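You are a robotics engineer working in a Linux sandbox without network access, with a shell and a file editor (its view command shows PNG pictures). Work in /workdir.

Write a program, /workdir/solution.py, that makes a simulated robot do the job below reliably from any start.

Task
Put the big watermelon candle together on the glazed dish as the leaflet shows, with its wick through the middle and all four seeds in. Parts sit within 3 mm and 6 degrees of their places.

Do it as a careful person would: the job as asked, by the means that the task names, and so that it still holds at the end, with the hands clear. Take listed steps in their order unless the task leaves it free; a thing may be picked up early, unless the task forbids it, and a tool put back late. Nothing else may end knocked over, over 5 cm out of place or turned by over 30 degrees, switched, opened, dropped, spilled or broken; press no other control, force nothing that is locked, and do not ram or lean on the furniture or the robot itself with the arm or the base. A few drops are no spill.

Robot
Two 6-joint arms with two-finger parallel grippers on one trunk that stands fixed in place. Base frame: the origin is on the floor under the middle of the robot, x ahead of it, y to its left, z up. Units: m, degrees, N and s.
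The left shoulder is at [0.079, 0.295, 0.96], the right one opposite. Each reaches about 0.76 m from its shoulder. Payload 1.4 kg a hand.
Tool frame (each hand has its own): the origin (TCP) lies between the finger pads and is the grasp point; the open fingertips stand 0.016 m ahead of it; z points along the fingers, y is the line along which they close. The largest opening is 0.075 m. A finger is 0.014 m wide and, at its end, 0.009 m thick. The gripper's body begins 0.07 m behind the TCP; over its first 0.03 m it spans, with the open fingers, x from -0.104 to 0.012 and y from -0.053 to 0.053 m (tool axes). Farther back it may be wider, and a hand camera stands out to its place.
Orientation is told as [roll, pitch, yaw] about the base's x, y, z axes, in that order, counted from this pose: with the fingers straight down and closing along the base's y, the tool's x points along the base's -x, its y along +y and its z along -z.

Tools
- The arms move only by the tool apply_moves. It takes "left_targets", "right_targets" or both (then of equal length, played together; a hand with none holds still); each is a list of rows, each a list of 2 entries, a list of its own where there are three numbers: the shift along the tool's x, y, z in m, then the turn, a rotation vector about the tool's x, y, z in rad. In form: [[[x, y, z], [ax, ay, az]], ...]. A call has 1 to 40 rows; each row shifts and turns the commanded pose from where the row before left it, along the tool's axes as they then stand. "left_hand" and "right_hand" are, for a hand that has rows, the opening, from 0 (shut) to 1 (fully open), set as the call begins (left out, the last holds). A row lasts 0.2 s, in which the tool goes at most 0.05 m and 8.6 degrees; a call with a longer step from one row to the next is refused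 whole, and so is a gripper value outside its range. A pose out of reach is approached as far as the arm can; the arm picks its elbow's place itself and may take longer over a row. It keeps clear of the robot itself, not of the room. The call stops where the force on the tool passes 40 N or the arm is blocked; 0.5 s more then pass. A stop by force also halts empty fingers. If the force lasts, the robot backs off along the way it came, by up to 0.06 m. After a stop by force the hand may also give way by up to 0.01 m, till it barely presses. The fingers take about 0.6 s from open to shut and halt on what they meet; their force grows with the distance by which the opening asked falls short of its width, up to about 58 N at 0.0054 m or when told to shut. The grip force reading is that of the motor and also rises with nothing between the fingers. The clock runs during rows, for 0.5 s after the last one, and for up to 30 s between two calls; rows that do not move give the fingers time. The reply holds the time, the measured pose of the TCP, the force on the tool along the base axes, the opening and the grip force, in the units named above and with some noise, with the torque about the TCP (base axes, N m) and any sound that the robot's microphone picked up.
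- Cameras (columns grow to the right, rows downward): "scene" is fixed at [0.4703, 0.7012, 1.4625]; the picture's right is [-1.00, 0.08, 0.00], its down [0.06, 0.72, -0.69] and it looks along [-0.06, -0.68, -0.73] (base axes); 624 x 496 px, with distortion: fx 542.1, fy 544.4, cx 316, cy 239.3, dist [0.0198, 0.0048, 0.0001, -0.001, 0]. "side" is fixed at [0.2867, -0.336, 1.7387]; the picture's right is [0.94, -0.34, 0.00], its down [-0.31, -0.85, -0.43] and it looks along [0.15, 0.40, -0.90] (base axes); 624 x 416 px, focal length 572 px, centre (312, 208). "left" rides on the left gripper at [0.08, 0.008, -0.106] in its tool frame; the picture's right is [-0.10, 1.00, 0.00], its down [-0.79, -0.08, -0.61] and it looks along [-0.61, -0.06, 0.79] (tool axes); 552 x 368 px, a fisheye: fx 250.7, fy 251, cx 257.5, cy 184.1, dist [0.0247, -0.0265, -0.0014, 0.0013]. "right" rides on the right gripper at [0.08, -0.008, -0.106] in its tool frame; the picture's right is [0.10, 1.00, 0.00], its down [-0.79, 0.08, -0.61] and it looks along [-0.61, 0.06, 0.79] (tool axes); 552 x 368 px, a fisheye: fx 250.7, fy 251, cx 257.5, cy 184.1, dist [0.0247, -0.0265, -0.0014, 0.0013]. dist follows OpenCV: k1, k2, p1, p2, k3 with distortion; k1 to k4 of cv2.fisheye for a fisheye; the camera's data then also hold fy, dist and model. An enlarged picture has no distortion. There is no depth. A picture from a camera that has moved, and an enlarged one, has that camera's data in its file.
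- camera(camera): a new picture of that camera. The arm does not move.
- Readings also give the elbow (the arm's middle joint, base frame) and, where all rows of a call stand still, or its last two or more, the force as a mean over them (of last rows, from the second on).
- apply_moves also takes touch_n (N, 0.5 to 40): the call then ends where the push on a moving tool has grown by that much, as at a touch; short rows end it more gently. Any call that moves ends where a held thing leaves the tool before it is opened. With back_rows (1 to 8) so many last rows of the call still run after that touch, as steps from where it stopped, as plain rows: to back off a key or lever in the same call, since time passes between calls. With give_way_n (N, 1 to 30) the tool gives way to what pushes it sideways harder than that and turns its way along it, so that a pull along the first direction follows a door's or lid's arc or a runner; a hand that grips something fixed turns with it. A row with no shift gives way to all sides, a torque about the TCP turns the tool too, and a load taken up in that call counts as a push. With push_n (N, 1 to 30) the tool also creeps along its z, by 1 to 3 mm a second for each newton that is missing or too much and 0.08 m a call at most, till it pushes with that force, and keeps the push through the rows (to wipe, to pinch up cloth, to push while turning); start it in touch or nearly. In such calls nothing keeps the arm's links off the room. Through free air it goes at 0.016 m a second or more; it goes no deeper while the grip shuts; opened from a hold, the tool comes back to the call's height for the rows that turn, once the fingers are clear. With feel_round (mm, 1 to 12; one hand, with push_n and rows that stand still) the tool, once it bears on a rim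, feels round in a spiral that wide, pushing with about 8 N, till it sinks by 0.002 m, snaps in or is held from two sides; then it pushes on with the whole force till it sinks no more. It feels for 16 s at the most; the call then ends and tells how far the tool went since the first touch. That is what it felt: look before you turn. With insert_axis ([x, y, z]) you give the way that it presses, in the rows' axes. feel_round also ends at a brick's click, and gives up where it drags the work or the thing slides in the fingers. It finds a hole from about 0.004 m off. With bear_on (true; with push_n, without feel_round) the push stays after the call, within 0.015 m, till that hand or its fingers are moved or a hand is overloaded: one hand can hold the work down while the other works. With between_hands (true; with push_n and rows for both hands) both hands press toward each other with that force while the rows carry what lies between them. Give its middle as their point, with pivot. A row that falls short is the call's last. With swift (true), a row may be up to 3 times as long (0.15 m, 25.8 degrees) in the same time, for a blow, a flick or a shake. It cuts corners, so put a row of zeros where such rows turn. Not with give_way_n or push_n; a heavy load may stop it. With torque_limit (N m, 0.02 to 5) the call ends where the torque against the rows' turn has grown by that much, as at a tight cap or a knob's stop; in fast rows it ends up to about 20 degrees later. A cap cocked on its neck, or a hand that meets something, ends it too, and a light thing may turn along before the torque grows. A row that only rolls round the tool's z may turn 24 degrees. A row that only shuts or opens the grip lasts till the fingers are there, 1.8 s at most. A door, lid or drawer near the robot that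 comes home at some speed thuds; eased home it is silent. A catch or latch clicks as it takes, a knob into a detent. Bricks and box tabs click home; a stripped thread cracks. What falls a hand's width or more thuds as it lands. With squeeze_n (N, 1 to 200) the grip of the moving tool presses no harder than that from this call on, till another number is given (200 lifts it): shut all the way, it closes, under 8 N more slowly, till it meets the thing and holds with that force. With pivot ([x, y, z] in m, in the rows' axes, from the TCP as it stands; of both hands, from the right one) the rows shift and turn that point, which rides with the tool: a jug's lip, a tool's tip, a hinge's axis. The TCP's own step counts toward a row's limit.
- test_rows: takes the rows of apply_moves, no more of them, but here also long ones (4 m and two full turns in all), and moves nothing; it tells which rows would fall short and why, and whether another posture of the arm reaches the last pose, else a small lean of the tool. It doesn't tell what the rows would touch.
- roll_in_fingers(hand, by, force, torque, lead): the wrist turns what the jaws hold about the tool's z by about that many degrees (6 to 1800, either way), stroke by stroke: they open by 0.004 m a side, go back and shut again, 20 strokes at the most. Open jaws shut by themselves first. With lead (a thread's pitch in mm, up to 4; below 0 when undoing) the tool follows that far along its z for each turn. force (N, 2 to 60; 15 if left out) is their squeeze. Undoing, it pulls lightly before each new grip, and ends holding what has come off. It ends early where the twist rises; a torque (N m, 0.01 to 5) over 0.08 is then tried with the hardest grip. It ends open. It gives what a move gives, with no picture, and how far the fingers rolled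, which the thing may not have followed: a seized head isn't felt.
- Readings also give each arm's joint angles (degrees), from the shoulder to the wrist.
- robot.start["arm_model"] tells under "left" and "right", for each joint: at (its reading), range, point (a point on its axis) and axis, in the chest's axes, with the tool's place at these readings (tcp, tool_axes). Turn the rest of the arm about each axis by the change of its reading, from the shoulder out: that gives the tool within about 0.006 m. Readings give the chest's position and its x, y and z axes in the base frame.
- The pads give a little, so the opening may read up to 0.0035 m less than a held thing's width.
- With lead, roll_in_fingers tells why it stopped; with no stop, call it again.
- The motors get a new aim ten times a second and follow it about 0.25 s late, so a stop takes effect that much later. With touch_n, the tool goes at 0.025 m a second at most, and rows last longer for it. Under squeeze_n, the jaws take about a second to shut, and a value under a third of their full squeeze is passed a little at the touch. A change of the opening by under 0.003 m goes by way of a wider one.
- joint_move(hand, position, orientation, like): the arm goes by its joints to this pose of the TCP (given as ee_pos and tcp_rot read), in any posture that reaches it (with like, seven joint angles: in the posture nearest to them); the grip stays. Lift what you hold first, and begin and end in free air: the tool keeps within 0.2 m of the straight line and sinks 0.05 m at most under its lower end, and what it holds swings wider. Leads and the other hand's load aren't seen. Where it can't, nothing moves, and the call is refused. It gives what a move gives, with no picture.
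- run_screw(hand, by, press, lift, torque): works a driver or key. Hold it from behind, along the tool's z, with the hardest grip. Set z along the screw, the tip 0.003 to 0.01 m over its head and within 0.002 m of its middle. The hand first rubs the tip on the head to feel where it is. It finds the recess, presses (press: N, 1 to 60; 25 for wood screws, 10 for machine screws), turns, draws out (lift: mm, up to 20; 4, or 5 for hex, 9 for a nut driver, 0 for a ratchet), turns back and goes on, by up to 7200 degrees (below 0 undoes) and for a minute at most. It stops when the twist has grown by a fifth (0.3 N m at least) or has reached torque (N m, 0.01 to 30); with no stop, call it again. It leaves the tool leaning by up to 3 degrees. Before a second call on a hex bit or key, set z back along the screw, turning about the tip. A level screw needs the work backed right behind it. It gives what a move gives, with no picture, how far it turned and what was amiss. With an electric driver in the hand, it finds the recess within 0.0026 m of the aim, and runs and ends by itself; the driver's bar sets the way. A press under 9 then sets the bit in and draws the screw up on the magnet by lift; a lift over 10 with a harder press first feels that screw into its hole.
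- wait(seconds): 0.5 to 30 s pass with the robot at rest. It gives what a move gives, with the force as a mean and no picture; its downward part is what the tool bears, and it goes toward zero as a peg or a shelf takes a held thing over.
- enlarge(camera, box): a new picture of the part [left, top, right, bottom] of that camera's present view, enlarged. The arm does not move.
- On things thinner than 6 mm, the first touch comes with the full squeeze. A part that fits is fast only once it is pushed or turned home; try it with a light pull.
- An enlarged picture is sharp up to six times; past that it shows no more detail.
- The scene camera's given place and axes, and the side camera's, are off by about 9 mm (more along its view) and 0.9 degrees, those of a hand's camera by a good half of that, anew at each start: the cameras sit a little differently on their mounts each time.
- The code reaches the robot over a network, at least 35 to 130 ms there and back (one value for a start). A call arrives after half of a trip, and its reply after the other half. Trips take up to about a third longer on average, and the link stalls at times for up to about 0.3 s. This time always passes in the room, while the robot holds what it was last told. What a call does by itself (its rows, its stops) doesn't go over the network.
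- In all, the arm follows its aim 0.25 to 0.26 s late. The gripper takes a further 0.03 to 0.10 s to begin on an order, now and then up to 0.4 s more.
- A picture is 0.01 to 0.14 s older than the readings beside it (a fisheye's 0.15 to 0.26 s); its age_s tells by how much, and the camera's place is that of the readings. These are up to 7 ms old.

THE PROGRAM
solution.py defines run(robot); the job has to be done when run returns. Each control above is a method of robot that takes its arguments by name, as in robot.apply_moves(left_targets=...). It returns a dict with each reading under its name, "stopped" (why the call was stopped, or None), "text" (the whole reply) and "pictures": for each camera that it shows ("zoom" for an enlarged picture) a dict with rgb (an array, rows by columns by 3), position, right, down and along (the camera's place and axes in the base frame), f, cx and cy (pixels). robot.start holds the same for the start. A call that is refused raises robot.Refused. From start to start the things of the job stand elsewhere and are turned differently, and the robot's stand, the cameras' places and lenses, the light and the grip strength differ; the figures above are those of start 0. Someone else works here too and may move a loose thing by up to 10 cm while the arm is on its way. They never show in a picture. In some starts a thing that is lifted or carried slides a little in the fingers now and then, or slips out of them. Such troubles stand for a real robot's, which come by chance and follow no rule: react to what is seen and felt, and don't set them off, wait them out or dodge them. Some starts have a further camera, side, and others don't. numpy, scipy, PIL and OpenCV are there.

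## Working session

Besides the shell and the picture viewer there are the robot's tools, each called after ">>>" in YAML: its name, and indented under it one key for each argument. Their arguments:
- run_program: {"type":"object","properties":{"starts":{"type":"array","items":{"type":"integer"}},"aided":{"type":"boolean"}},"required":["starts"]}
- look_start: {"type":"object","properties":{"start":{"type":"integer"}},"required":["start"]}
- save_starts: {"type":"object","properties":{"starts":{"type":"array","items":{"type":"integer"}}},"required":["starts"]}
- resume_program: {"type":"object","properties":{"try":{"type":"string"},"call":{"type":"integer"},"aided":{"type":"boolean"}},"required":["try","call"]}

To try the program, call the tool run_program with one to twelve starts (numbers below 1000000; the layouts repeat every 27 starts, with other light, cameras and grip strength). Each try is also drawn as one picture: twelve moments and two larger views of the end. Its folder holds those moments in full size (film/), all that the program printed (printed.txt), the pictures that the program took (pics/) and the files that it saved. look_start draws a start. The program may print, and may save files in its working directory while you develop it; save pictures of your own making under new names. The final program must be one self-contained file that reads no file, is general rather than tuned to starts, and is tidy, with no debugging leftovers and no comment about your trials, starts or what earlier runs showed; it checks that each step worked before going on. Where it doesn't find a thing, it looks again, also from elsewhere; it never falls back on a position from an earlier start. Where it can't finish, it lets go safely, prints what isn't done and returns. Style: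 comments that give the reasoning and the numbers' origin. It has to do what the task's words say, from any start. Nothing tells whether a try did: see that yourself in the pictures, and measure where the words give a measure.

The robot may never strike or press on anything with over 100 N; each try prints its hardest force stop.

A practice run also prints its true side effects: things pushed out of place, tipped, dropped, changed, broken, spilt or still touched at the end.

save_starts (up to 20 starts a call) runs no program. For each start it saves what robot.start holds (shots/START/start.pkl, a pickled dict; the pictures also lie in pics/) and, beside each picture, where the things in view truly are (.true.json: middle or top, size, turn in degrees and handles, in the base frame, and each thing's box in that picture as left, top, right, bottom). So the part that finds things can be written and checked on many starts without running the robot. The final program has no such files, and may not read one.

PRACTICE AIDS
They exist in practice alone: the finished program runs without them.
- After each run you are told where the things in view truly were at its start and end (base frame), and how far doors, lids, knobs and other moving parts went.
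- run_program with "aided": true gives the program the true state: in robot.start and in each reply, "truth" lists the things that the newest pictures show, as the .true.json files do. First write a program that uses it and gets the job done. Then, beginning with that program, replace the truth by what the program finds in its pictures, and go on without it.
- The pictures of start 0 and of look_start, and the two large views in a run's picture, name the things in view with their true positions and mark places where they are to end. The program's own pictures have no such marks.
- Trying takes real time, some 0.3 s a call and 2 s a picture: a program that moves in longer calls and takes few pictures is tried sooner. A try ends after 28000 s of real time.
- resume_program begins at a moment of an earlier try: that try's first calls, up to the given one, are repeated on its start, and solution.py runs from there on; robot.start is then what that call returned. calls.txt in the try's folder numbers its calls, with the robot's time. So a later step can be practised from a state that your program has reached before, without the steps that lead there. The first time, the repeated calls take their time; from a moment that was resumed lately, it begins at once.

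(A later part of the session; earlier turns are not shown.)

View /tmp/m.png

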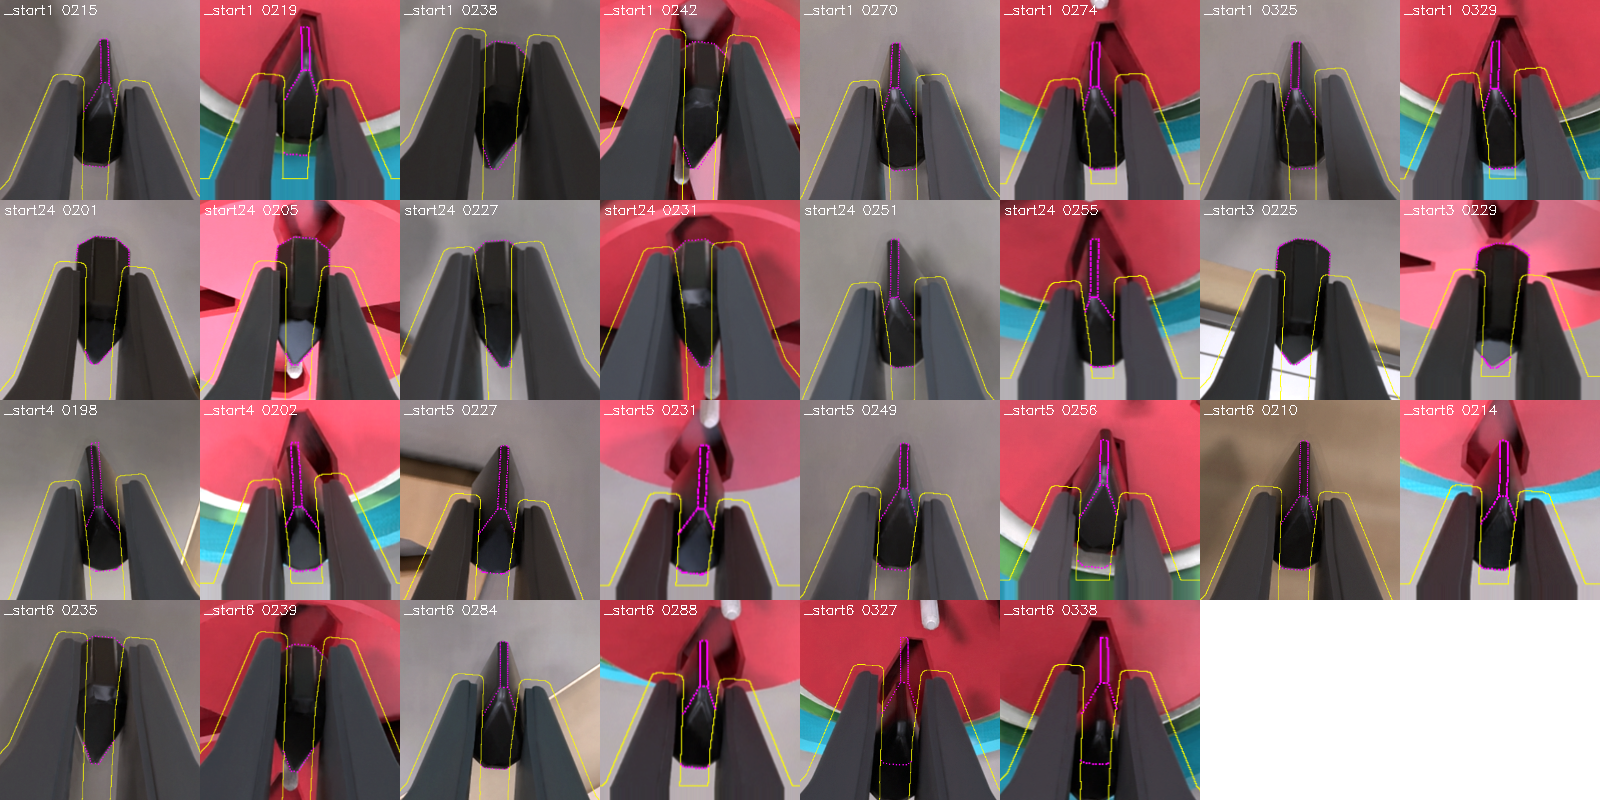

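```bash
cd /workdir; wc -l src/*.py; cat src/a_geometry.py src/b_vision.py
```

```text
   171 src/a_geometry.py
   296 src/b_vision.py
   204 src/c_shapes.py
   296 src/d_arm.py
   118 src/e_room.py
   296 src/f_planner.py
   123 src/g_spot.py
   221 src/h_eyes.py
   194 src/i_hands.py
   264 src/j_job.py
  2183 total
import collections
import itertools
import math

import cv2
import numpy as np
from scipy.spatial.transform import Rotation

MM = 0.001
DEG = math.pi / 180
UP = np.array([0.0, 0.0, 1.0])


class Trouble(Exception):
    """A step did not work; the text tells what was seen or felt."""


# ---------------------------------------------------------------------------------------------
# Poses (4 x 4 matrices)
# ---------------------------------------------------------------------------------------------

def shift(x=0.0, y=0.0, z=0.0):
    pose = np.eye(4)
    pose[:3, 3] = x, y, z
    return pose


def spin(axis, angle):
    """A turn about the axis "x", "y" or "z"."""
    i, j = {"x": (1, 2), "y": (2, 0), "z": (0, 1)}[axis]
    pose = np.eye(4)
    pose[i, i] = pose[j, j] = math.cos(angle)
    pose[j, i], pose[i, j] = math.sin(angle), -math.sin(angle)
    return pose


def offset(step):
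    """The pose for six numbers: a shift and a rotation vector."""
    pose = shift(*step[:3])
    pose[:3, :3] = cv2.Rodrigues(np.array(step[3:6], float))[0]
    return pose


def inverse(pose):
    back = np.eye(4)
    back[:3, :3] = pose[:3, :3].T
    back[:3, 3] = -pose[:3, 3] @ pose[:3, :3]
    return back


def carry(pose, points):
    return np.asarray(points, float) @ pose[:3, :3].T + pose[:3, 3]


def nudged(pose, step):
    """The pose shifted, and turned about its own origin, along the outer axes."""
    moved = offset(step)
    moved[:3, :3] = moved[:3, :3] @ pose[:3, :3]
    moved[:3, 3] += pose[:3, 3]
    return moved


def gap(pose, goal):
    """The step with which nudged() takes the pose to the goal."""
    turn = Rotation.from_matrix(goal[:3, :3] @ pose[:3, :3].T).as_rotvec()
    return np.concatenate([goal[:3, 3] - pose[:3, 3], turn])


def raised(pose, height):
    return shift(z=height) @ pose


def spread_of(across, height, turn):
    """The sizes of a step's six numbers, from millimetres and degrees."""
    return np.array([across * MM] * 2 + [height * MM] + [turn * DEG] * 3)


def tilt_of(pose):
    return math.acos(min(1.0, max(-1.0, pose[2, 2])))


def bearing(vector):
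    return math.atan2(vector[1], vector[0])


def wrapped(angle, period=2 * math.pi):
    return (angle + period / 2) % period - period / 2


def length(vectors):
    return np.linalg.norm(vectors, axis=-1)


def unit(vectors):
    return vectors / (length(vectors)[..., None] + 1e-12)


def circle(radius, height, count=72):
    angle = np.linspace(0, 2 * math.pi, count, endpoint=False)
    return np.stack([radius * np.cos(angle), radius * np.sin(angle), np.full(count, height)], 1)


def box(xs, ys, zs):
    return np.array(list(itertools.product(xs, ys, zs)), float)


# ---------------------------------------------------------------------------------------------
# The arm's links, as robot.start["arm_model"] and the readings give them
# ---------------------------------------------------------------------------------------------

SIDE = {"left": 1.0, "right": -1.0}
SHOULDER_OUT, UPPER_ARM, FOREARM, WRIST = 0.02, 0.264, 0.25224, 0.074
ELBOW_KINK = 13.76 * DEG                        # the elbow's reading when the arm is straight
TCP_FROM_WRIST = np.array([0.044, 0.0, 0.1663])  # in the tool's axes
FINGERS_DOWN = np.diag([-1.0, 1.0, -1.0, 1.0])
# Joints: azimuth, shoulder, elbow, wrist pitch, wrist roll, spin.
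JOINT_LOW = np.array([-100, -88, 14, -88, -88, -118]) * DEG
JOINT_HIGH = np.array([100, 118, 175, 88, 88, 118]) * DEG
SHOULDER = np.eye(6)[1]
MAX_OPENING = 0.075


def arm_root(hand):
    return np.array([0.06, 0.3 * SIDE[hand], 0.96])


def tool_turn(heading, pitch):
    """The fingers close along a level line and point toward the heading by the pitch."""
    return spin("z", heading) @ spin("y", -pitch) @ FINGERS_DOWN


def tool_at(hand, q):
    """The tool's pose for the joint angles q."""
    forearm, wrist = q[1] + q[2] - ELBOW_KINK, q[1] + q[2] + q[3]
    out = (SHOULDER_OUT + UPPER_ARM * math.sin(q[1]) + FOREARM * math.sin(forearm)
           + WRIST * math.sin(wrist))
    up = UPPER_ARM * math.cos(q[1]) + FOREARM * math.cos(forearm) + WRIST * math.cos(wrist)
    pose = (spin("z", q[0]) @ spin("y", wrist - math.pi) @ spin("x", q[4]) @ spin("z", q[5])
            @ FINGERS_DOWN)
    pose[:3, 3] = (arm_root(hand) + [out * math.cos(q[0]), out * math.sin(q[0]), up]
                   + pose[:3, :3] @ TCP_FROM_WRIST)
    return pose


def joints_for(hand, pose):
    """The joint angles (elbow up) for a pose of the tool, or None beyond the arm's length."""
    centre = pose[:3, 3] - pose[:3, :3] @ TCP_FROM_WRIST - arm_root(hand)
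    azimuth = bearing(centre)
    turn = spin("z", -azimuth) @ pose @ FINGERS_DOWN
    wrist = math.atan2(turn[0, 2], turn[2, 2]) + math.pi
    out = math.hypot(centre[0], centre[1]) - SHOULDER_OUT - WRIST * math.sin(wrist)
    up = centre[2] - WRIST * math.cos(wrist)
    cosine = (out ** 2 + up ** 2 - UPPER_ARM ** 2 - FOREARM ** 2) / (2 * UPPER_ARM * FOREARM)
    if abs(cosine) > 1:
        return None
    bend = math.acos(cosine)
    shoulder = math.atan2(out, up) - math.atan2(FOREARM * math.sin(bend),
                                                UPPER_ARM + FOREARM * cosine)
    elbow = bend + ELBOW_KINK
    return np.array([azimuth, shoulder, elbow, wrist - shoulder - elbow,
                     -math.asin(min(1.0, max(-1.0, turn[1, 2]))),
                     math.atan2(turn[1, 0], turn[1, 1])])


def jacobian(pose_of, values, step=1e-5):
    """How pose_of(values) shifts and turns with each of the values."""
    pose = pose_of(values)
    return np.stack([gap(pose, pose_of(values + step * row)) for row in np.eye(len(values))],
                    1) / step


# ---------------------------------------------------------------------------------------------
# Pictures
# ---------------------------------------------------------------------------------------------

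def ramp(value, low, high):
    return np.clip((value - low) / (high - low), 0.0, 1.0)


def tone(colours, name):
    """How much colours look like a material, from 0 to 1.

    The colours are relative to the grey board's, which takes out the camera's cast and the
    light's strength. Hues are judged by ratios, so that shade does not change them. Each ramp
    lies between the material's value and that of the things it is seen against.
    """
    r, g, b = (colours[..., i] + 0.1 for i in range(3))  # the 0.1 calms the grain in dark pixels
    if name == "red":
        return ramp(r / g, 1.35, 1.9)
    if name == "green":
        return np.minimum(ramp(g / r, 1.04, 1.4), ramp(g / b, 0.92, 1.08))
    if name == "teal":
        return ramp(np.minimum(g, b) / r, 1.08, 1.5)
    if name == "wood":
        return ramp(r / b, 1.05, 1.55)
    if name == "grey":
        return 1 - ramp(r / b, 1.0, 1.55)
    if name == "lit red":
        return ramp(r, 0.5, 2.0)
    if name == "pale":
        return ramp(np.log(g), -0.9, 0.9)
    if name == "steel":  # bright and a little blue
        return ramp(np.log(b) + 1.5 * np.clip(np.log(b / r), -0.05, 0.2), -0.9, 1.1)
    brightest = np.maximum(np.maximum(r, g), b)
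    dark = 1 - ramp(brightest, 0.3, 1.2)
    if name == "black":  # unlike a coloured thing in shade
        return dark * (1 - ramp(brightest / np.minimum(np.minimum(r, g), b), 1.5, 2.2))
    return dark


def camera_pose(data):
    """Where a picture's camera is read to be."""
    u, _, vt = np.linalg.svd(np.column_stack([data["right"], data["down"], data["along"]]))
    pose = shift(*data["position"])
    pose[:3, :3] = u @ vt
    return pose


def sample(image, pixels):
    """The image's values at pixel places (a pixel's middle lies at its index + 0.5)."""
    flat = np.clip(pixels.reshape(-1, 2), -9, 9999).astype(np.float32) - 0.5
    rows = np.resize(flat, (len(flat) // 1024 + 1, 1024, 2))  # remap takes no very long rows
    values = cv2.remap(image, rows, None, cv2.INTER_LINEAR, borderMode=cv2.BORDER_REPLICATE)
    return values.reshape(-1, *image.shape[2:])[:len(flat)].reshape(pixels.shape[:-1]
                                                                     + image.shape[2:])


class Picture:
    """A hand camera's picture, fisheye or enlarged, with the camera's pose."""

    def __init__(self, data, pose, grey):
        self.colours = (data["rgb"] / grey).astype(np.float32)
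        self.burnt = (data["rgb"][..., 1] > 245).astype(np.uint8)
        self.pose = pose
        self.focal = np.array([data["f"], data.get("fy", data["f"])], float)
        self.centre = np.array([data["cx"], data["cy"]], float)
        self.lens = np.array(data["dist"], float) if data.get("model") == "fisheye" else None
        self.size = np.array(self.colours.shape[1::-1])
        self.hidden = np.ones(self.colours.shape[:2], np.uint8)  # 1 where there is nothing to see
        self.hidden[2:-2, 2:-2] = 0
        if self.lens is not None:
            # The fisheye's picture ends in a black ring, some 63 degrees from its axis.
            v, u = np.indices(self.hidden.shape)
            self.hidden[np.hypot(u - self.centre[0], v - self.centre[1]) > 1.05 * data["f"]] = 1

    @property
    def eye(self):
        return self.pose[:3, 3]

    def _bent(self, angle):
        return angle * (1 + angle ** 2 * np.polyval(self.lens[::-1], angle ** 2))

    def pixels(self, points):
        local = (np.asarray(points, float) - self.eye) @ self.pose[:3, :3]
        if self.lens is None:
            scale = 1 / np.maximum(local[..., 2], 1e-4)
        else:
            off_axis = length(local[..., :2]) + 1e-12
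            angle = np.minimum(np.arctan2(off_axis, local[..., 2]), 1.5)
            scale = self._bent(angle) / off_axis
        return local[..., :2] * scale[..., None] * self.focal + self.centre

    def rays(self, pixels):
        flat = (np.asarray(pixels, float) - self.centre) / self.focal
        depth = np.ones(flat.shape[:-1])
        if self.lens is not None:
            angle = bent = length(flat) + 1e-12
            for _ in range(8):
                angle = angle * bent / self._bent(angle)
            depth = bent / np.tan(angle)
        return unit(np.concatenate([flat, depth[..., None]], -1)) @ self.pose[:3, :3].T

    def on_level(self, pixels, height):
        rays = self.rays(pixels)
        return self.eye + rays * ((height - self.eye[2]) / np.minimum(rays[..., 2], -0.02))[..., None]

    def scale_at(self, point):
        """Pixels per metre."""
        return self.focal[0] / length(point - self.eye)

    def sees(self, pixels):
        return sample(self.hidden, pixels) == 0

    def silhouette(self, points, margin=0):
        """A mask of the points' convex hull, grown by the margin in pixels."""
        mask = np.zeros_like(self.hidden)
        corners = np.clip(self.pixels(points) - 0.5, -3000, 3000) * 8
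        hull = cv2.convexHull(corners.astype(np.int32))
        cv2.fillConvexPoly(mask, hull, 1, cv2.LINE_8, 3)
        if margin >= 1:
            cv2.polylines(mask, [hull], True, 1, int(2 * margin), cv2.LINE_8, 3)
        return mask

    def without(self, solids, margin=1.0 * MM):
        """The same picture with convex solids blanked out, each with a margin around it."""
        rest = Picture.__new__(Picture)
        rest.__dict__.update(self.__dict__, hidden=self.hidden.copy())
        for points in solids:
            if ((points - self.eye) @ self.pose[:3, 2]).min() > 0.01 or self.lens is not None:
                rest.hidden |= self.silhouette(points, 1 + margin * self.scale_at(points.mean(0)))
        return rest


# ---------------------------------------------------------------------------------------------
# Fitting a model's edges to pictures
# ---------------------------------------------------------------------------------------------

class Edge:
    """Points along a model's edge; the material lies on the side away from 'outward'."""

    def __init__(self, corners, inside, material, spacing, closed=True):
        corners = np.asarray(corners, float)
        if closed:
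            corners = np.vstack([corners, corners[:1]])
        sides = np.diff(corners, axis=0)
        ends = np.cumsum(length(sides))
        places = np.arange(spacing / 2, ends[-1], spacing)
        side = np.searchsorted(ends, places)
        self.along = unit(sides)[side]
        self.points = corners[side + 1] - self.along * (ends[side] - places)[:, None]
        self.outward = unit(self.points - inside)
        self.material = material

    def only(self, keep):
        self.points, self.along, self.outward = (a[keep] for a in (self.points, self.along,
                                                                   self.outward))
        return self

    def moved(self, pose):
        self.points = carry(pose, self.points)
        self.along, self.outward = (way @ pose[:3, :3].T for way in (self.along, self.outward))
        return self

    def around_hollow(self):
        self.outward = -self.outward
        return self


def outline(points, eye, material, spacing):
    """The edge of a convex solid as seen from the eye."""
    middle = points.mean(0)
    ahead = unit(middle - eye)
    across = np.linalg.svd(ahead[None])[2][1:]
    flat = (points - eye) @ across.T / ((points - eye) @ ahead)[:, None]
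    hull = cv2.convexHull(flat.astype(np.float32), returnPoints=False)[:, 0]
    return Edge(points[hull], middle, material, spacing)


def find_edges(picture, pose, edge, reach):
    """Searches across a model's edge, within reach pixels, for the step out of its material.

    Gives the model's points in view, their normals in the picture, the pixels found and whether
    a step was there at all.
    """
    pixels = picture.pixels(carry(pose, edge.points))
    along, outward = (picture.pixels(carry(pose, edge.points + 1e-4 * way)) - pixels
                      for way in (edge.along, edge.outward))
    normals = unit(along)[:, ::-1] * [1, -1]
    normals *= np.sign(np.sum(normals * outward, 1))[:, None]
    stride = max(0.5, reach / 12)
    steps = np.arange(-math.ceil(reach / stride) - 2, math.ceil(reach / stride) + 3) * stride
    # Three parallel lines, averaged, take out most of the grain.
    lines = (pixels[:, None, None] + steps[:, None] * normals[:, None, None]
             + np.array([-1.2, 0, 1.2])[:, None, None] * unit(along)[:, None, None])
    free = picture.sees(lines[:, 1])
    keep = free[:, len(steps) // 2]
    if not keep.any():
        return edge.points[keep], normals[keep], pixels[keep], keep[keep]
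    profile = sample(picture.colours, lines[keep]).mean(1)
    free = free[keep]
    # The drop of the material's tone tells which step is meant. The plain change of colour,
    # which blur does not shift to either side, tells where exactly it lies.
    match = tone(profile, edge.material)
    drop = (match[:, :-4] - match[:, 4:]) * (free[:, :-4] & free[:, 4:])
    if edge.material == "pale":  # in shade a pale thing may be the darker side
        drop = np.maximum(drop, -0.5 * drop)
    change = length(profile[:, 3:-1] - profile[:, 1:-3]) + length(profile[:, 4:] - profile[:, :-4])
    middle = steps[2:-2]
    score = np.sqrt(np.maximum(drop, 0) * change) * (1 - 0.4 * (middle / reach) ** 2)
    rows = np.arange(len(score))
    best = np.clip(score.argmax(1), 2, len(middle) - 3)
    found = drop[rows, best] > 0.03
    best += np.stack([change[rows, best + k] for k in (-1, 0, 1)]).argmax(0) - 1
    before, at, after = (change[rows, best + k] for k in (-1, 0, 1))
    fine = np.clip((after - before) / np.maximum(4 * at - 2 * before - 2 * after, 1e-6), -1, 1)
    places = pixels[keep] + (middle[best] + fine * stride)[:, None] * normals[keep]
    # Where both sides of an edge are burnt out to white, its absence says nothing.
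    counts = found | (sample(picture.burnt, pixels[keep] + normals[keep]) == 0)
    return edge.points[keep][counts], normals[keep][counts], places[counts], found[counts]


class Fit:
    """Moves a model from a guessed pose till its edges lie on those in the pictures.

    edges(eye) gives the model's edges as seen from a point of its own frame. The spread (six
    standard deviations or a covariance, as for nudged) says how far the guess may be off, and
    the reach how far to search at first, in metres.
    """

    EDGE_ERROR = 0.35  # pixels: what is left of an edge's place after a good fit
    INDEPENDENT = 40   # neighbouring points err alike: a picture counts as so many at the most
    SIZE_ERROR = 0.15 * MM  # a model seems too large or small by so much, at its outline

    def __init__(self, pictures, edges, guess, spread, reach):
        spread = np.asarray(spread, float)
        prior = np.diag(spread ** -2.0) if spread.ndim == 1 else np.linalg.inv(spread)
        self.pose, self.information = guess, np.zeros((6, 6))
        self.support, self.seen = 0.0, 0
        self.covariance = np.linalg.inv(prior)
        first = edges(carry(inverse(guess), pictures[0].eye))
        if not first:
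            return
        scale = pictures[0].scale_at(carry(guess, first[0].points.mean(0)))
        least = max(2.5, 0.55 * MM * scale)  # the models are true to about a quarter of this
        reach = max(least, reach * scale)
        rounds = math.ceil(math.log(reach / least) / math.log(1.5)) + 1
        for pixels in list(np.geomspace(reach, least, rounds)) + [least]:
            matches = []
            for picture in pictures:
                eye = carry(inverse(self.pose), picture.eye)
                found = [find_edges(picture, self.pose, edge, pixels) for edge in edges(eye)]
                if found:
                    matches.append((picture, *(np.concatenate(a) for a in zip(*found))))
            self.seen = sum(len(match[1]) for match in matches)
            matches = [match for match in matches if len(match[1])]
            if self.seen < 6:
                self.support = 0.0
                return
            for softness in (0.6, 0.35, 0.24):
                self._step(matches, guess, prior, softness * pixels)
        self.covariance = np.linalg.inv(self.information + prior)

    def _step(self, matches, guess, prior, softness):
        """One Gauss-Newton step; points farther off than the softness count less and less."""
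        self.information, pull, agreeing = np.zeros((6, 6)), np.zeros(6), 0
        for picture, points, normals, places, found in matches:
            points = carry(self.pose, points)
            pixels = picture.pixels(points)
            misses = np.sum((places - pixels) * normals, 1)
            slopes = np.stack([np.sum((picture.pixels(points + 1e-5 * axis) - pixels) * normals, 1)
                               for axis in np.eye(3)], 1) / 1e-5
            spokes = points - points.mean(0)
            size = length(spokes).mean() + 1e-9
            growth = np.sum(slopes * spokes, 1) / size
            slopes = np.hstack([slopes, np.cross(points - self.pose[:3, 3], slopes)])
            weights = found / (1 + (misses / softness) ** 2)
            weights *= (min(1.0, self.INDEPENDENT / max(1, len(points)))
                        / (self.EDGE_ERROR * softness / 0.6) ** 2)
            # What a slightly wrong size explains as well is not put down to the distance.
            weighed = slopes.T * weights
            weighed -= (np.outer(weighed @ growth, growth * weights)
                        / (growth ** 2 @ weights + self.SIZE_ERROR ** -2))
            self.information += weighed @ slopes
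            pull += weighed @ misses
            # The big parts' edges are chamfered, and the light may pick out either side of that.
            chamfer = min(0.005 * size, 0.2 * MM) * picture.scale_at(points.mean(0))
            agreeing += np.sum(found & (np.abs(misses) < 2 * softness + chamfer))
        self.support = agreeing / self.seen
        step = np.linalg.solve(self.information + prior, pull + prior @ gap(self.pose, guess))
        self.pose = nudged(self.pose, step)


def support_of(fit):
    """The share of the model's points in view that lie on an edge of the picture."""
    return fit.support
```

```bash
cd /workdir; cat src/c_shapes.py src/d_arm.py
```

```text
# ---------------------------------------------------------------------------------------------
# Shapes. Sizes were measured on enlarged pictures; tables are in millimetres.
# ---------------------------------------------------------------------------------------------

TABLE_TOP, BOARD_TOP = 0.730, 0.739
# The following are counted from the middle of the board's top; the board is square to the robot.
BOARD_HALF = np.array([0.155, 0.350])
DISH_ON_BOARD = np.array([-0.050, 0.0, 0.0])
RACK_SOLID = box((-0.066, -0.034), (-0.307, -0.127), (0.0, 0.005))
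TABLE_NEAR, TABLE_RIGHT, TABLE_LEFT = -0.183, -0.610, 0.415  # a wall stands at the right end
LEAFLET_FOOT, LEAFLET_HALF, LEAFLET_SLOPE = 0.195, 0.28, 60 * DEG  # the half includes its play
LEAFLET_LIP = 0.010  # its face would meet the table so far in front of where the wood is seen to end

# One finger's outline as the hand's camera sees it (tool axes, y from the pad outward): down its
# back to the tip, across the tip, and up the front edge of the pad.
FINGER_LINE = np.array([[5.9, 19.9, -40.1], [6.0, 8.2, -12.5], [5.8, 7.6, -9.9], [5.7, 3.0, 15.8],
                        [6.2, 1.9, 16.0], [5.3, 0, 16.1], [-6.2, 0, 15.9], [-29.7, 0, -15.2]]) * MM
# Cuts through a finger from the tip up: z, its front and back x, and its thickness.
FINGER_CUTS = np.array([[16.1, -6.2, 6.1, 3.0], [-11, -26.5, 6.1, 7.8], [-35, -54, 6.3, 18.4],
                        [-52, -102, 6.4, 26], [-66, -102, 6.5, 32]]) * MM
FINGER_TIP, TIP_HALF_WIDTH = 16 * MM, 6.2 * MM
TIPS = (0, 0, FINGER_TIP)
GRIPPER_BODY = box((-0.104, 0.012), (-0.053, 0.053), (-0.100, -0.070))


def finger_edges(eye):
    """The edges of the fully open fingers."""
    edges = []
    for side in (1, -1):
        line = (FINGER_LINE + [0, MAX_OPENING / 2, 0]) * [1, side, 1]
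        inside = np.array([0.006, side * MAX_OPENING / 2, -0.02])
        edges.append(Edge(line[:6], inside - [0, side * 2 * MM, 0], "dark", 0.7 * MM, False))
        edges.append(Edge(line[5:], inside + [0, side * 10 * MM, 0], "dark", 1.5 * MM, False))
    return edges


def gripper_solids(opening):
    """Convex pieces of the gripper that stand in the camera's view."""
    cuts = [box((front, back), (opening / 2, opening / 2 + thick), (z,))
            for z, front, back, thick in FINGER_CUTS]
    return [GRIPPER_BODY] + [np.vstack(cuts[i:i + 2]) * [1, side, 1]
                             for i in range(len(cuts) - 1) for side in (1, -1)]


def gripper_balls(opening):
    """Balls that cover the gripper, its camera and the wrist: middles and radii."""
    finger = [(x, thick, z, thick) for z, thick, xs in (
        (13.5, 2.5, (-5, 0, 5)), (6, 4, (-10, -3, 3)), (-8, 6, (-20, -9, 2)),
        (-20, 8, (-30, -16, -1)), (-33, 11, (-46, -25, -3)), (-46, 13, (-62, -32, -5)),
        (-59, 15, (-92, -75, -40, -6))) for x in xs]
    finger = np.array(finger) * MM + [0, opening / 2, 0, 0]
    body = [(x, y, -86, 25) for x in (-88, -60, -32, -4) for y in (-38, 0, 38)]
    body += [(87, 0, -118, 28), (40, 0, -115, 25), (-44, 0, -130, 48), (-44, 0, -185, 55)]
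    balls = np.vstack([finger, finger * [1, -1, 1, 1], np.array(body) * MM])
    return balls[:, :3], balls[:, 3]


def lathe(profile):
    return np.vstack([circle(radius * MM, height * MM) for height, radius in profile])


def ring(radius, height, material, spacing=2.5 * MM):
    return Edge(circle(radius * MM, height * MM), [0, 0, height * MM], material, spacing)


class Shape:
    """A part's form in its own frame, whose origin is the middle of its underside.

    The fingertips reach 'depth' under its top: a little less than it will stand out of the
    candle, so that they stay clear when it goes in. 'seat' is the height of its underside in
    the part that it goes on.
    """

    is_round = True
    lean = 0.0
    fallen = ()  # the attitudes in which it can lie on its side

    def __init__(self, name, material, solid, depth=0.0, seat=0.0):
        self.name, self.material, self.solid = name, material, solid
        self.depth, self.seat = depth * MM, seat * MM
        self.height, self.radius = solid[:, 2].max(), length(solid[:, :2]).max()
        self.middle = np.array([0, 0, self.height / 2])

    def edges(self, eye):
        return [outline(self.solid, eye, self.material, self.radius / 14)]

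    def grips(self, closing):
        """Where fingers that close along this way across the axis hold it, and how wide it is."""
        return [(np.zeros(3), 2 * self.radius)]

    def lying_tilt(self, pose):
        """The tilt at which it is laid down after it was found fallen at the pose."""
        return tilt_of(pose)


class Shell(Shape):
    """A bowl too wide for the gripper, so it is held by the rim.

    Where the wall slopes inside, the bowl droops till that side lies nearly flat on the pad. So
    the fingers lean as much from the start.
    """

    def __init__(self, name, material, profile, hollow, lean, depth, seat):
        super().__init__(name, material, lathe(profile), depth, seat)
        self.hollow = hollow * MM  # the inner radius where the fingertip bears on the wall
        self.lean = lean * DEG

    def grips(self, closing):
        return [(side * closing * (self.radius + self.hollow) / 2, self.radius - self.hollow)
                for side in (1, -1)]


class Pith(Shell):
    fallen = (spin("y", 72.6 * DEG),)  # on its cone

    def edges(self, eye):
        """Its flank is nearly as grey as the board, so the edges of its rim are used as well."""
        if eye[2] < self.height + 0.01:
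            return super().edges(eye)
        near_rim = ring(35.5, 48, "pale")
        near_rim.only(np.sum(near_rim.outward * unit(eye - near_rim.points), 1) > 0.2)
        return super().edges(eye) + [near_rim, ring(30.7, 48, "pale").around_hollow()]


def mirrored(half, height):
    """A closed outline from the corners on its +y side."""
    half = np.array([(x, y, height) for x, y in half])
    return np.vstack([half, half[::-1] * [1, -1, 1]]) * MM


class Heart(Shape):
    POCKET = mirrored([(9.7, 1.6), (19.7, 5.4), (23.8, 5.4), (27.0, 2.2)], 53.5)
    POCKET_RADIUS = 18.35 * MM
    fallen = (spin("y", 74.7 * DEG),)  # on its cone

    def pocket_edges(self):
        return [Edge(self.POCKET, self.POCKET.mean(0), "lit red", 1.5 * MM).around_hollow()
                .moved(spin("z", k * math.pi / 2)) for k in range(4)]


class Wick(Shape):
    STICK, DISC = 1.25 * MM, 9 * MM  # radii

    def edges(self, eye):
        stick = outline(lathe([(8, 1.25), (68, 1.25)]), eye, "pale", 2 * MM)
        return [ring(8.8, 0.6, "pale", 1.2 * MM), stick.only(stick.points[:, 2] > 0.012)]

    def grips(self, closing):
        return [(np.zeros(3), 2 * self.STICK)]

    def lying_tilt(self, pose):
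        return math.pi / 2 + math.asin((self.DISC - self.STICK) / self.height)


class Seed(Shape):
    """A drop-shaped prism; x points to its tip, and it has two parallel flats behind its middle."""

    is_round = False
    FLATS = np.array([-2.8 * MM, 0, 0])
    # On a long flank, a flat, a bevel or its end, by the bearings of these faces.
    fallen = tuple(spin("y", 90 * DEG) @ spin("z", -face * DEG) for face in (69.4, 90, 135, 180))

    def edges(self, eye):
        """Seen from its tip, the glossy flanks mirror the ground: only its cap and tip are dark."""
        view = unit(eye - self.middle)
        pieces = [self.solid]
        if view[0] > 0.2 and 0.36 * view[0] + 0.93 * abs(view[1]) < 0.33:  # along a flank's normal
            pieces = [self.solid[self.solid[:, 2] > 14 * MM], self.solid[self.solid[:, 0] > 6 * MM]]
        return [outline(points, eye, "dark", 0.5 * MM) for points in pieces]

    def grips(self, closing):
        across = self.solid @ closing
        middle = self.FLATS if abs(closing[1]) > 0.95 else closing * (across.max() + across.min()) / 2
        return [(middle, np.ptp(across))]


SEED_FLANK = np.array([(7.0, 0.56), (-1.6, 3.95), (-5.05, 3.95), (-7.3, 1.6)])
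SEED_FACE = 0.78 * SEED_FLANK  # inside the chamfer

DISH = Shape("dish", "teal", lathe([(1, 60), (19.5, 78), (21, 75)]))
RIND = Shell("rind", "green", [(0, 28.2), (4, 31.5), (8, 35.4), (13, 38.4), (18, 40.7), (24, 43),
                               (30, 44), (36, 45), (43, 45), (44, 44)], 35.8, 12, 7, 9.5)
PITH = Pith("pith", "pale", [(0, 25.3), (35.7, 36.5), (47, 36.5), (48, 35.7)], 30.4, 0, 8, 7.0)
WICK = Wick("wick", "pale", lathe([(0, 9), (0.6, 9), (68, 1.25)]), 14, 6.0)
HEART = Heart("heart", "red", lathe([(0, 19.2), (34, 28.5), (52.6, 28.5), (53.5, 27.7)]), 9.5, 6.5)
SEED = Seed("seed", "dark", np.vstack([mirrored(SEED_FACE, 0), mirrored(SEED_FLANK, 1.4),
                                       mirrored(SEED_FLANK, 14.6), mirrored(SEED_FACE, 16)]), 9.5, 47.0)


def leaflet_edges(eye):
    """Where the table's wood ends at the leaflet's foot."""
    return [Edge([[0, -0.15, 0], [0, 0.15, 0]], [-1.0, 0, 0], "wood", 5 * MM, False)]


def board_edges(eye):
    """The landmarks for the calibration: the board's rim and the rack on it."""
    edges = []
    half = BOARD_HALF - 0.5 * MM  # the top edge is eased
    for axis, side in itertools.product((0, 1), (1, -1)):
        ends = np.zeros((2, 3))
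        ends[:, axis] = side * half[axis]
        ends[:, 1 - axis] = np.array([1, -1]) * (half[1 - axis] - 0.02)  # short of the corners
        edges.append(Edge(ends, np.zeros(3), "grey", 7 * MM, False))
    return edges + [outline(RACK_SOLID, eye, "wood", 8 * MM)]
# ---------------------------------------------------------------------------------------------
# An arm: its true pose from its readings, and moves that make up for its joints' friction
# ---------------------------------------------------------------------------------------------

class Calibration:
    """Learns from pictures of the board how an arm's true pose differs from the one read.

    The unknowns are the six joints' zeros, the shoulder's pose, the tool's pose on the wrist,
    and how much each joint sags as it turns. USUAL and SPREAD are their means and standard
    deviations on this kind of robot.
    """

    UNITS = np.array([DEG] * 6 + ([MM] * 3 + [DEG] * 3) * 2 + [0.01] * 6)
    USUAL = UNITS * [0, 0, 0.5, 0, 0, 0, 0, 0, -7.6, 0, -0.95, 0, -1.1, 0, -4.5, 0, -0.15, 0,
                     -0.12, 0, -0.68, -0.77, -1.06, 0]
    SPREAD = UNITS * [1, 1, 1, 2.8, 2.8, 3.2, 18, 18, 6, 0.4, 0.5, 0.2, 0.8, 0.8, 0.6, 0.15, 0.15,
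                      0.2, 0.2, 0.3, 0.3, 0.3, 0.3, 0.2]
    USUAL_JOINTS = np.array([0, 0.6, 1.3, 1.0, 0, 0])  # the sag is counted from here
    LEFT_OVER = np.array([0.45 * MM] * 3 + [0.08 * DEG] * 3)  # what the unknowns don't explain

    def __init__(self, hand, mount):
        self.hand, self.mount = hand, mount
        self.sights = []
        self.errors, self.covariance = self.USUAL, np.diag(self.SPREAD ** 2)
        self.terms = self._terms(self.errors)

    def _terms(self, errors):
        root = shift(*arm_root(self.hand))
        return (errors[:6] - errors[18:] * self.USUAL_JOINTS, 1 + errors[18:],
                root @ offset(errors[6:12]) @ inverse(root), offset(errors[12:18]))

    def tool(self, q, errors=None):
        zeros, gains, shoulder, wrist = self.terms if errors is None else self._terms(errors)
        return shoulder @ tool_at(self.hand, q * gains + zeros) @ wrist

    def joints(self, tool):
        zeros, gains, shoulder, wrist = self.terms
        q = joints_for(self.hand, inverse(shoulder) @ tool @ inverse(wrist))
        return None if q is None else (q - zeros) / gains

    def _linear(self, q):
        """How the camera's pose goes with the unknowns, and its covariance beyond them."""
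        slopes = jacobian(lambda errors: self.tool(q, errors) @ self.mount, self.errors)
        lever = np.eye(6)
        lever[:3, 3:] = np.cross(np.eye(3), self.tool(q)[:3, :3] @ self.mount[:3, 3]).T
        return slopes, lever @ np.diag(self.LEFT_OVER ** 2) @ lever.T

    def doubt(self, q):
        """The covariance of the camera's pose at these readings."""
        slopes, noise = self._linear(q)
        return slopes @ self.covariance @ slopes.T + noise

    def add(self, q, camera, information):
        """Takes in that the camera was seen to be at this pose; odd sights come to count less."""
        self.sights.append((q, camera, information))
        linear = [self._linear(sight[0]) for sight in self.sights]
        for round_no in range(3):
            weight = np.diag(self.SPREAD ** -2)
            pull = weight @ (self.USUAL - self.errors)
            for (q, camera, information), (slopes, noise) in zip(self.sights, linear):
                miss = gap(self.tool(q) @ self.mount, camera)
                trust = information @ np.linalg.inv(np.eye(6) + noise @ information)
                if round_no:
                    trust = trust / (1 + miss @ trust @ miss / 30)
                weight = weight + slopes.T @ trust @ slopes
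                pull = pull + slopes.T @ trust @ miss
            self.covariance = np.linalg.inv(weight)
            self.errors = self.errors + self.covariance @ pull
            self.terms = self._terms(self.errors)


def within(across, height, turn, way=UP):
    """A tolerance, as the matrix that measures a miss in it; the height is counted along the way."""
    slant = np.eye(6)
    slant[:2, 2] = -way[:2] / way[2]
    return slant / spread_of(across, height, turn)[:, None]


class Arm:
    # A joint moves only while its command leads it by so much, upward or downward (friction
    # over stiffness), and then comes to rest with this scatter.
    LEADS = np.array([[0.55, 1.55, 0.9, 1.15, 1.05, 0.85],
                      [-0.55, -2.05, -1.2, -1.3, -1.1, -0.85]]) * DEG
    # The shoulder's grow with its load: by so much for each metre that the hand is past 0.4 m.
    SHOULDER_LEADS = np.array([2.6, -4.3]) * DEG
    SCATTER = np.array([0.1, 0.14, 0.15, 0.18, 0.1, 0.1]) * DEG
    RUN_UP = 0.7 * DEG  # over less than this, a joint either sticks or jumps too far
    BACKLASH = np.array([0.03, 0.0, 0.0, 0.07, 0.06, 0.04]) * DEG  # to either side
    JOINT_SETS = [list(joints) for count in range(1, 7)
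                  for joints in itertools.combinations(range(6), count)]

    def __init__(self, robot, hand):
        self.robot, self.hand = robot, hand
        self.aim = self._read_tool(robot.start)  # the commanded pose, from which rows go on
        self.q = joints_for(hand, self.aim)      # the motors' angles
        self.links = self.q                      # the same less the backlash
        self.leads = self.LEADS.copy()
        self.opening = robot.start[hand + "_gripper_width"]
        self.angles = robot.start[hand + "_joint angles"]
        self.lens = robot.start["pictures"][hand]
        self.calibration = Calibration(hand, inverse(self.aim) @ camera_pose(self.lens))
        self.grey = np.full(3, 135.0)  # the board's colour in this camera
        self.held, self.in_hand = None, None  # the part held, and its pose in the tool's frame
        self.empty_below = 0.0                # the opening that tells that the part is gone

    def _read_tool(self, reply):
        pose = shift(*reply[self.hand + "_ee_pos"])
        pose[:3, :3] = Rotation.from_euler("xyz", reply[self.hand + "_tcp_rot"], True).as_matrix()
        return pose @ FINGERS_DOWN

    @property
    def tool(self):
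        return self.calibration.tool(self.links)

    @property
    def camera(self):
        return self.tool @ self.calibration.mount

    # Moving

    def _call(self, rows, **options):
        self._take(self.robot.apply_moves(**{self.hand + "_targets": rows}, **options))

    def _take(self, reply):
        self.angles = reply[self.hand + "_joint angles"]
        q = joints_for(self.hand, self._read_tool(reply))
        self.q = self.q if q is None else q
        self.links = np.clip(self.links, self.q - self.BACKLASH, self.q + self.BACKLASH)
        self.opening = reply[self.hand + "_gripper_width"]
        stopped = reply["stopped"] or "out of reach" in reply["text"] and "out of reach"
        if stopped:
            self.aim = self._read_tool(reply)  # after a stop, rows go on from near the tool
        if self.held and self.opening < self.empty_below:
            part = self.drop()
            raise Trouble(f"the {part.shape.name} slipped out of the fingers")
        if stopped:
            raise Trouble(f"the {self.hand} arm was stopped: {stopped}")

    def drop(self):
        """Notes that the part has left the fingers and is somewhere below."""
        part, self.held = self.held, None
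        part.pose, part.lost = self.tool @ self.in_hand, True
        return part

    def _command(self, commands):
        """Sends joint commands as rows, within the limits of a row and of a call."""
        poses = [self.aim]
        for q in commands:
            last, pose = poses[-1], tool_at(self.hand, q)
            step = gap(last, pose)
            count = 1 + int(max(length(step[:3]) / 0.048, length(step[3:]) / (8.3 * DEG)))
            poses += [nudged(last, step * k / count) for k in range(1, count + 1)]
        for first in range(1, len(poses), 40):
            rows = []
            for pose in poses[first:first + 40]:
                # Rounded here as the robot would, so that both keep the same aim.
                step = np.round(gap(np.eye(4), inverse(self.aim) @ pose), 4)
                self.aim = self.aim @ offset(step)
                rows.append([step[:3].tolist(), step[3:].tolist()])
            self._call(rows)

    def _lead(self, q, way):
        """How far the command has to be ahead at q for the joints to turn that way, or to rest."""
        leads = self.leads.copy()
        hand = carry(tool_at(self.hand, q), [-0.03, 0, -0.12]) - arm_root(self.hand)
        leads[:, 1] += self.SHOULDER_LEADS * (length(hand[:2]) - 0.4)
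        return leads.mean(0) + way * (leads[0] - leads[1]) / 2

    def _leg(self, start, end, shares):
        """Commands from start to end that lead every joint the way that it turns."""
        way = np.sign(end - start) * (np.abs(end - start) > 1e-5)
        return [q + self._lead(q, way) for q in start + np.outer([0, *shares, 1], end - start)]

    def _land(self, commands, start, end, learning):
        """Lets the arm catch up and takes the lead off. The miss tells what the leads now are."""
        self._command(commands + [commands[-1], end + self._lead(end, 0)])
        for joint in np.flatnonzero(np.abs(end - start) > 0.9 * self.RUN_UP):
            miss = np.clip(end[joint] - self.q[joint], -0.6 * DEG, 0.6 * DEG)
            shares = np.roll([1, 0.4], int(end[joint] < start[joint]))  # less for the other way
            self.leads[:, joint] += learning[joint] * miss * shares
        self.leads = np.clip(self.leads, self.LEADS - 1 * DEG, self.LEADS + 1 * DEG)

    def take_aim(self):
        """Sets the command anew, as the aim kept here drifts from the robot's over many rows."""
        pose = tool_at(self.hand, self.q)
        angles = Rotation.from_matrix((pose @ FINGERS_DOWN)[:3, :3]).as_euler("xyz", True)
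        order = {"ee_pos": pose[:3, 3].round(4).tolist(), "tcp_rot": angles.round(1).tolist()}
        try:
            reply = self.robot.joint_move(hand=self.hand, position=order["ee_pos"],
                                          orientation=order["tcp_rot"], like=self.angles)
        except self.robot.Refused:
            return
        self.aim = self._read_tool({f"{self.hand}_{name}": value for name, value in order.items()})
        self._take(reply)

    def glide(self, end):
        """A move by the joints at some 0.13 m or 28 degrees a second, eased at both ends."""
        start = self.q
        step = gap(tool_at(self.hand, start), tool_at(self.hand, end))
        count = 3 + int(max(length(step[:3]) / 0.026, np.abs(end - start).max() / (5.5 * DEG),
                            length(step[3:]) / (5.5 * DEG)))
        speeds = np.minimum(1.0, np.minimum(0.4 * np.arange(1, count + 1),
                                            0.15 * 2.5 ** np.arange(count)[::-1]))
        self._land(self._leg(start, end, np.cumsum(speeds) / speeds.sum()), start, end, np.full(6, 0.15))
        if self.miss(self.calibration.tool(end), TIPS, within(25, 25, 5)) > 1:  # ten times the usual
            raise Trouble(f"the {self.hand} arm does not follow its command")

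    def joints(self, goal):
        q = self.calibration.joints(goal)
        if q is None or (q < JOINT_LOW).any() or (q > JOINT_HIGH).any():
            raise Trouble(f"the {self.hand} arm does not reach")
        return q

    def miss(self, goal, point, tolerance):
        """How far a point of the tool, and its turn, are off the goal, in tolerances."""
        return length(tolerance @ gap(self.tool @ shift(*point), goal @ shift(*point)))

    def step(self, goal, point, tolerance, free=True):
        """A short, straight move with the joints that promise the least miss.

        Each joint that moves adds its scatter, so those with little to mend are left at rest.
        In free air, a joint with only a little to do first goes back for a run-up.
        """
        wanted = self.joints(goal) - self.links
        slopes = jacobian(lambda q: self.calibration.tool(q) @ shift(*point), self.links + wanted)
        lifts, slopes = slopes[2], tolerance @ slopes
        scatter = (self.SCATTER * length(slopes.T)) ** 2
        best, turns = math.inf, None
        for joints in self.JOINT_SETS:
            these = np.linalg.lstsq(slopes[:, joints], slopes @ wanted, rcond=None)[0]
            left = np.sum((slopes[:, joints] @ these - slopes @ wanted) ** 2) + scatter[joints].sum()
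            if left < best:
                best, turns = left, np.zeros(6)
                turns[joints] = these
        short = (turns != 0) & (np.abs(turns) < self.RUN_UP) & free
        # A run-up that changes the height starts from above.
        way = np.where(short & (np.abs(lifts) > 0.12), -np.sign(lifts), np.sign(turns))
        end = np.where(turns != 0, self.links + turns + way * self.BACKLASH, self.q)
        start = np.where(short, end - way * self.RUN_UP, self.q)
        commands = self._leg(self.q, start, [1]) if short.any() else []
        if short.any():
            self.links = np.where(short, start, self.links)
        # Joints land best when they slow down to under a degree a second.
        left, farthest = [0.0], max(np.abs(end - start).max(), 1e-6)
        while left[0] < farthest:
            left.insert(0, left[0] + np.clip(0.35 * left[0], 0.16 * DEG, 1.5 * DEG))
        commands += self._leg(start, end, 1 - np.array(left[1:]) / farthest)
        # On the way down among things, the shoulder's miss may come from a touch.
        self._land(commands, start, end, 0.35 * np.array([1, free or turns[1] < 0, 1, 1, 1, 1]))

    def settle(self, goal, point, tolerance, tries=7):
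        """Steps toward the goal till the miss is within the tolerance, eased with each try."""
        for done in range(tries):
            if self.miss(goal, point, tolerance) < 1 + 0.7 * done / tries:
                return
            self.step(goal, point, tolerance)
        if self.miss(goal, point, tolerance) > 2.5:
            raise Trouble(f"the {self.hand} arm does not come to its aim")

    def rise(self, height):
        """Straight up from among things, so without run-ups."""
        self.step(raised(self.tool, height), TIPS, within(0.7, 4, 2), free=False)

    def sink(self, angle=1.1 * DEG):
        """Turns the shoulder alone; tells if the hand is borne. A degree presses with some 3 N."""
        start, end = self.q, self.q + angle * SHOULDER
        shares = np.linspace(0, 1, 2 + int(angle / (0.16 * DEG)))[1:-1]
        self._land(self._leg(start, end, shares), start, end, np.zeros(6))
        return self.q[1] - start[1] < 0.36 * angle

    def open_to(self, width, squeeze=200.0):
        still = [[0.0] * 3, [0.0] * 3]
        self._call([still] * 3, squeeze_n=squeeze,
                   **{self.hand + "_hand": min(1.0, width / MAX_OPENING)})

    # Seeing

    def _picture(self, data, masked=True):
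        solids = gripper_solids(self.opening) if masked else []
        return Picture(data, self.camera, self.grey).without(
            [carry(self.tool, solid) for solid in solids], 0.6 * MM)

    def look(self):
        return self._picture(self.robot.camera(camera=self.hand)["pictures"][self.hand])

    def zoom(self, points, margin, masked=True):
        """An enlarged picture of a square of the view that takes in the points."""
        view = Picture(self.lens, self.camera, self.grey)
        pixels = np.clip(view.pixels(points), 0, view.size)
        low, high = pixels.min(0), pixels.max(0)
        side = (high - low).max() + 2 * margin * view.scale_at(np.mean(points, 0))
        side = int(np.clip(side, 92, 360))  # at 92 pixels it is enlarged the full six times
        corner = np.clip((low + high - side) / 2, 0, view.size - side).astype(int)
        reply = self.robot.enlarge(camera=self.hand, box=corner.tolist() + (corner + side).tolist())
        return self._picture(reply["pictures"]["zoom"], masked)
```

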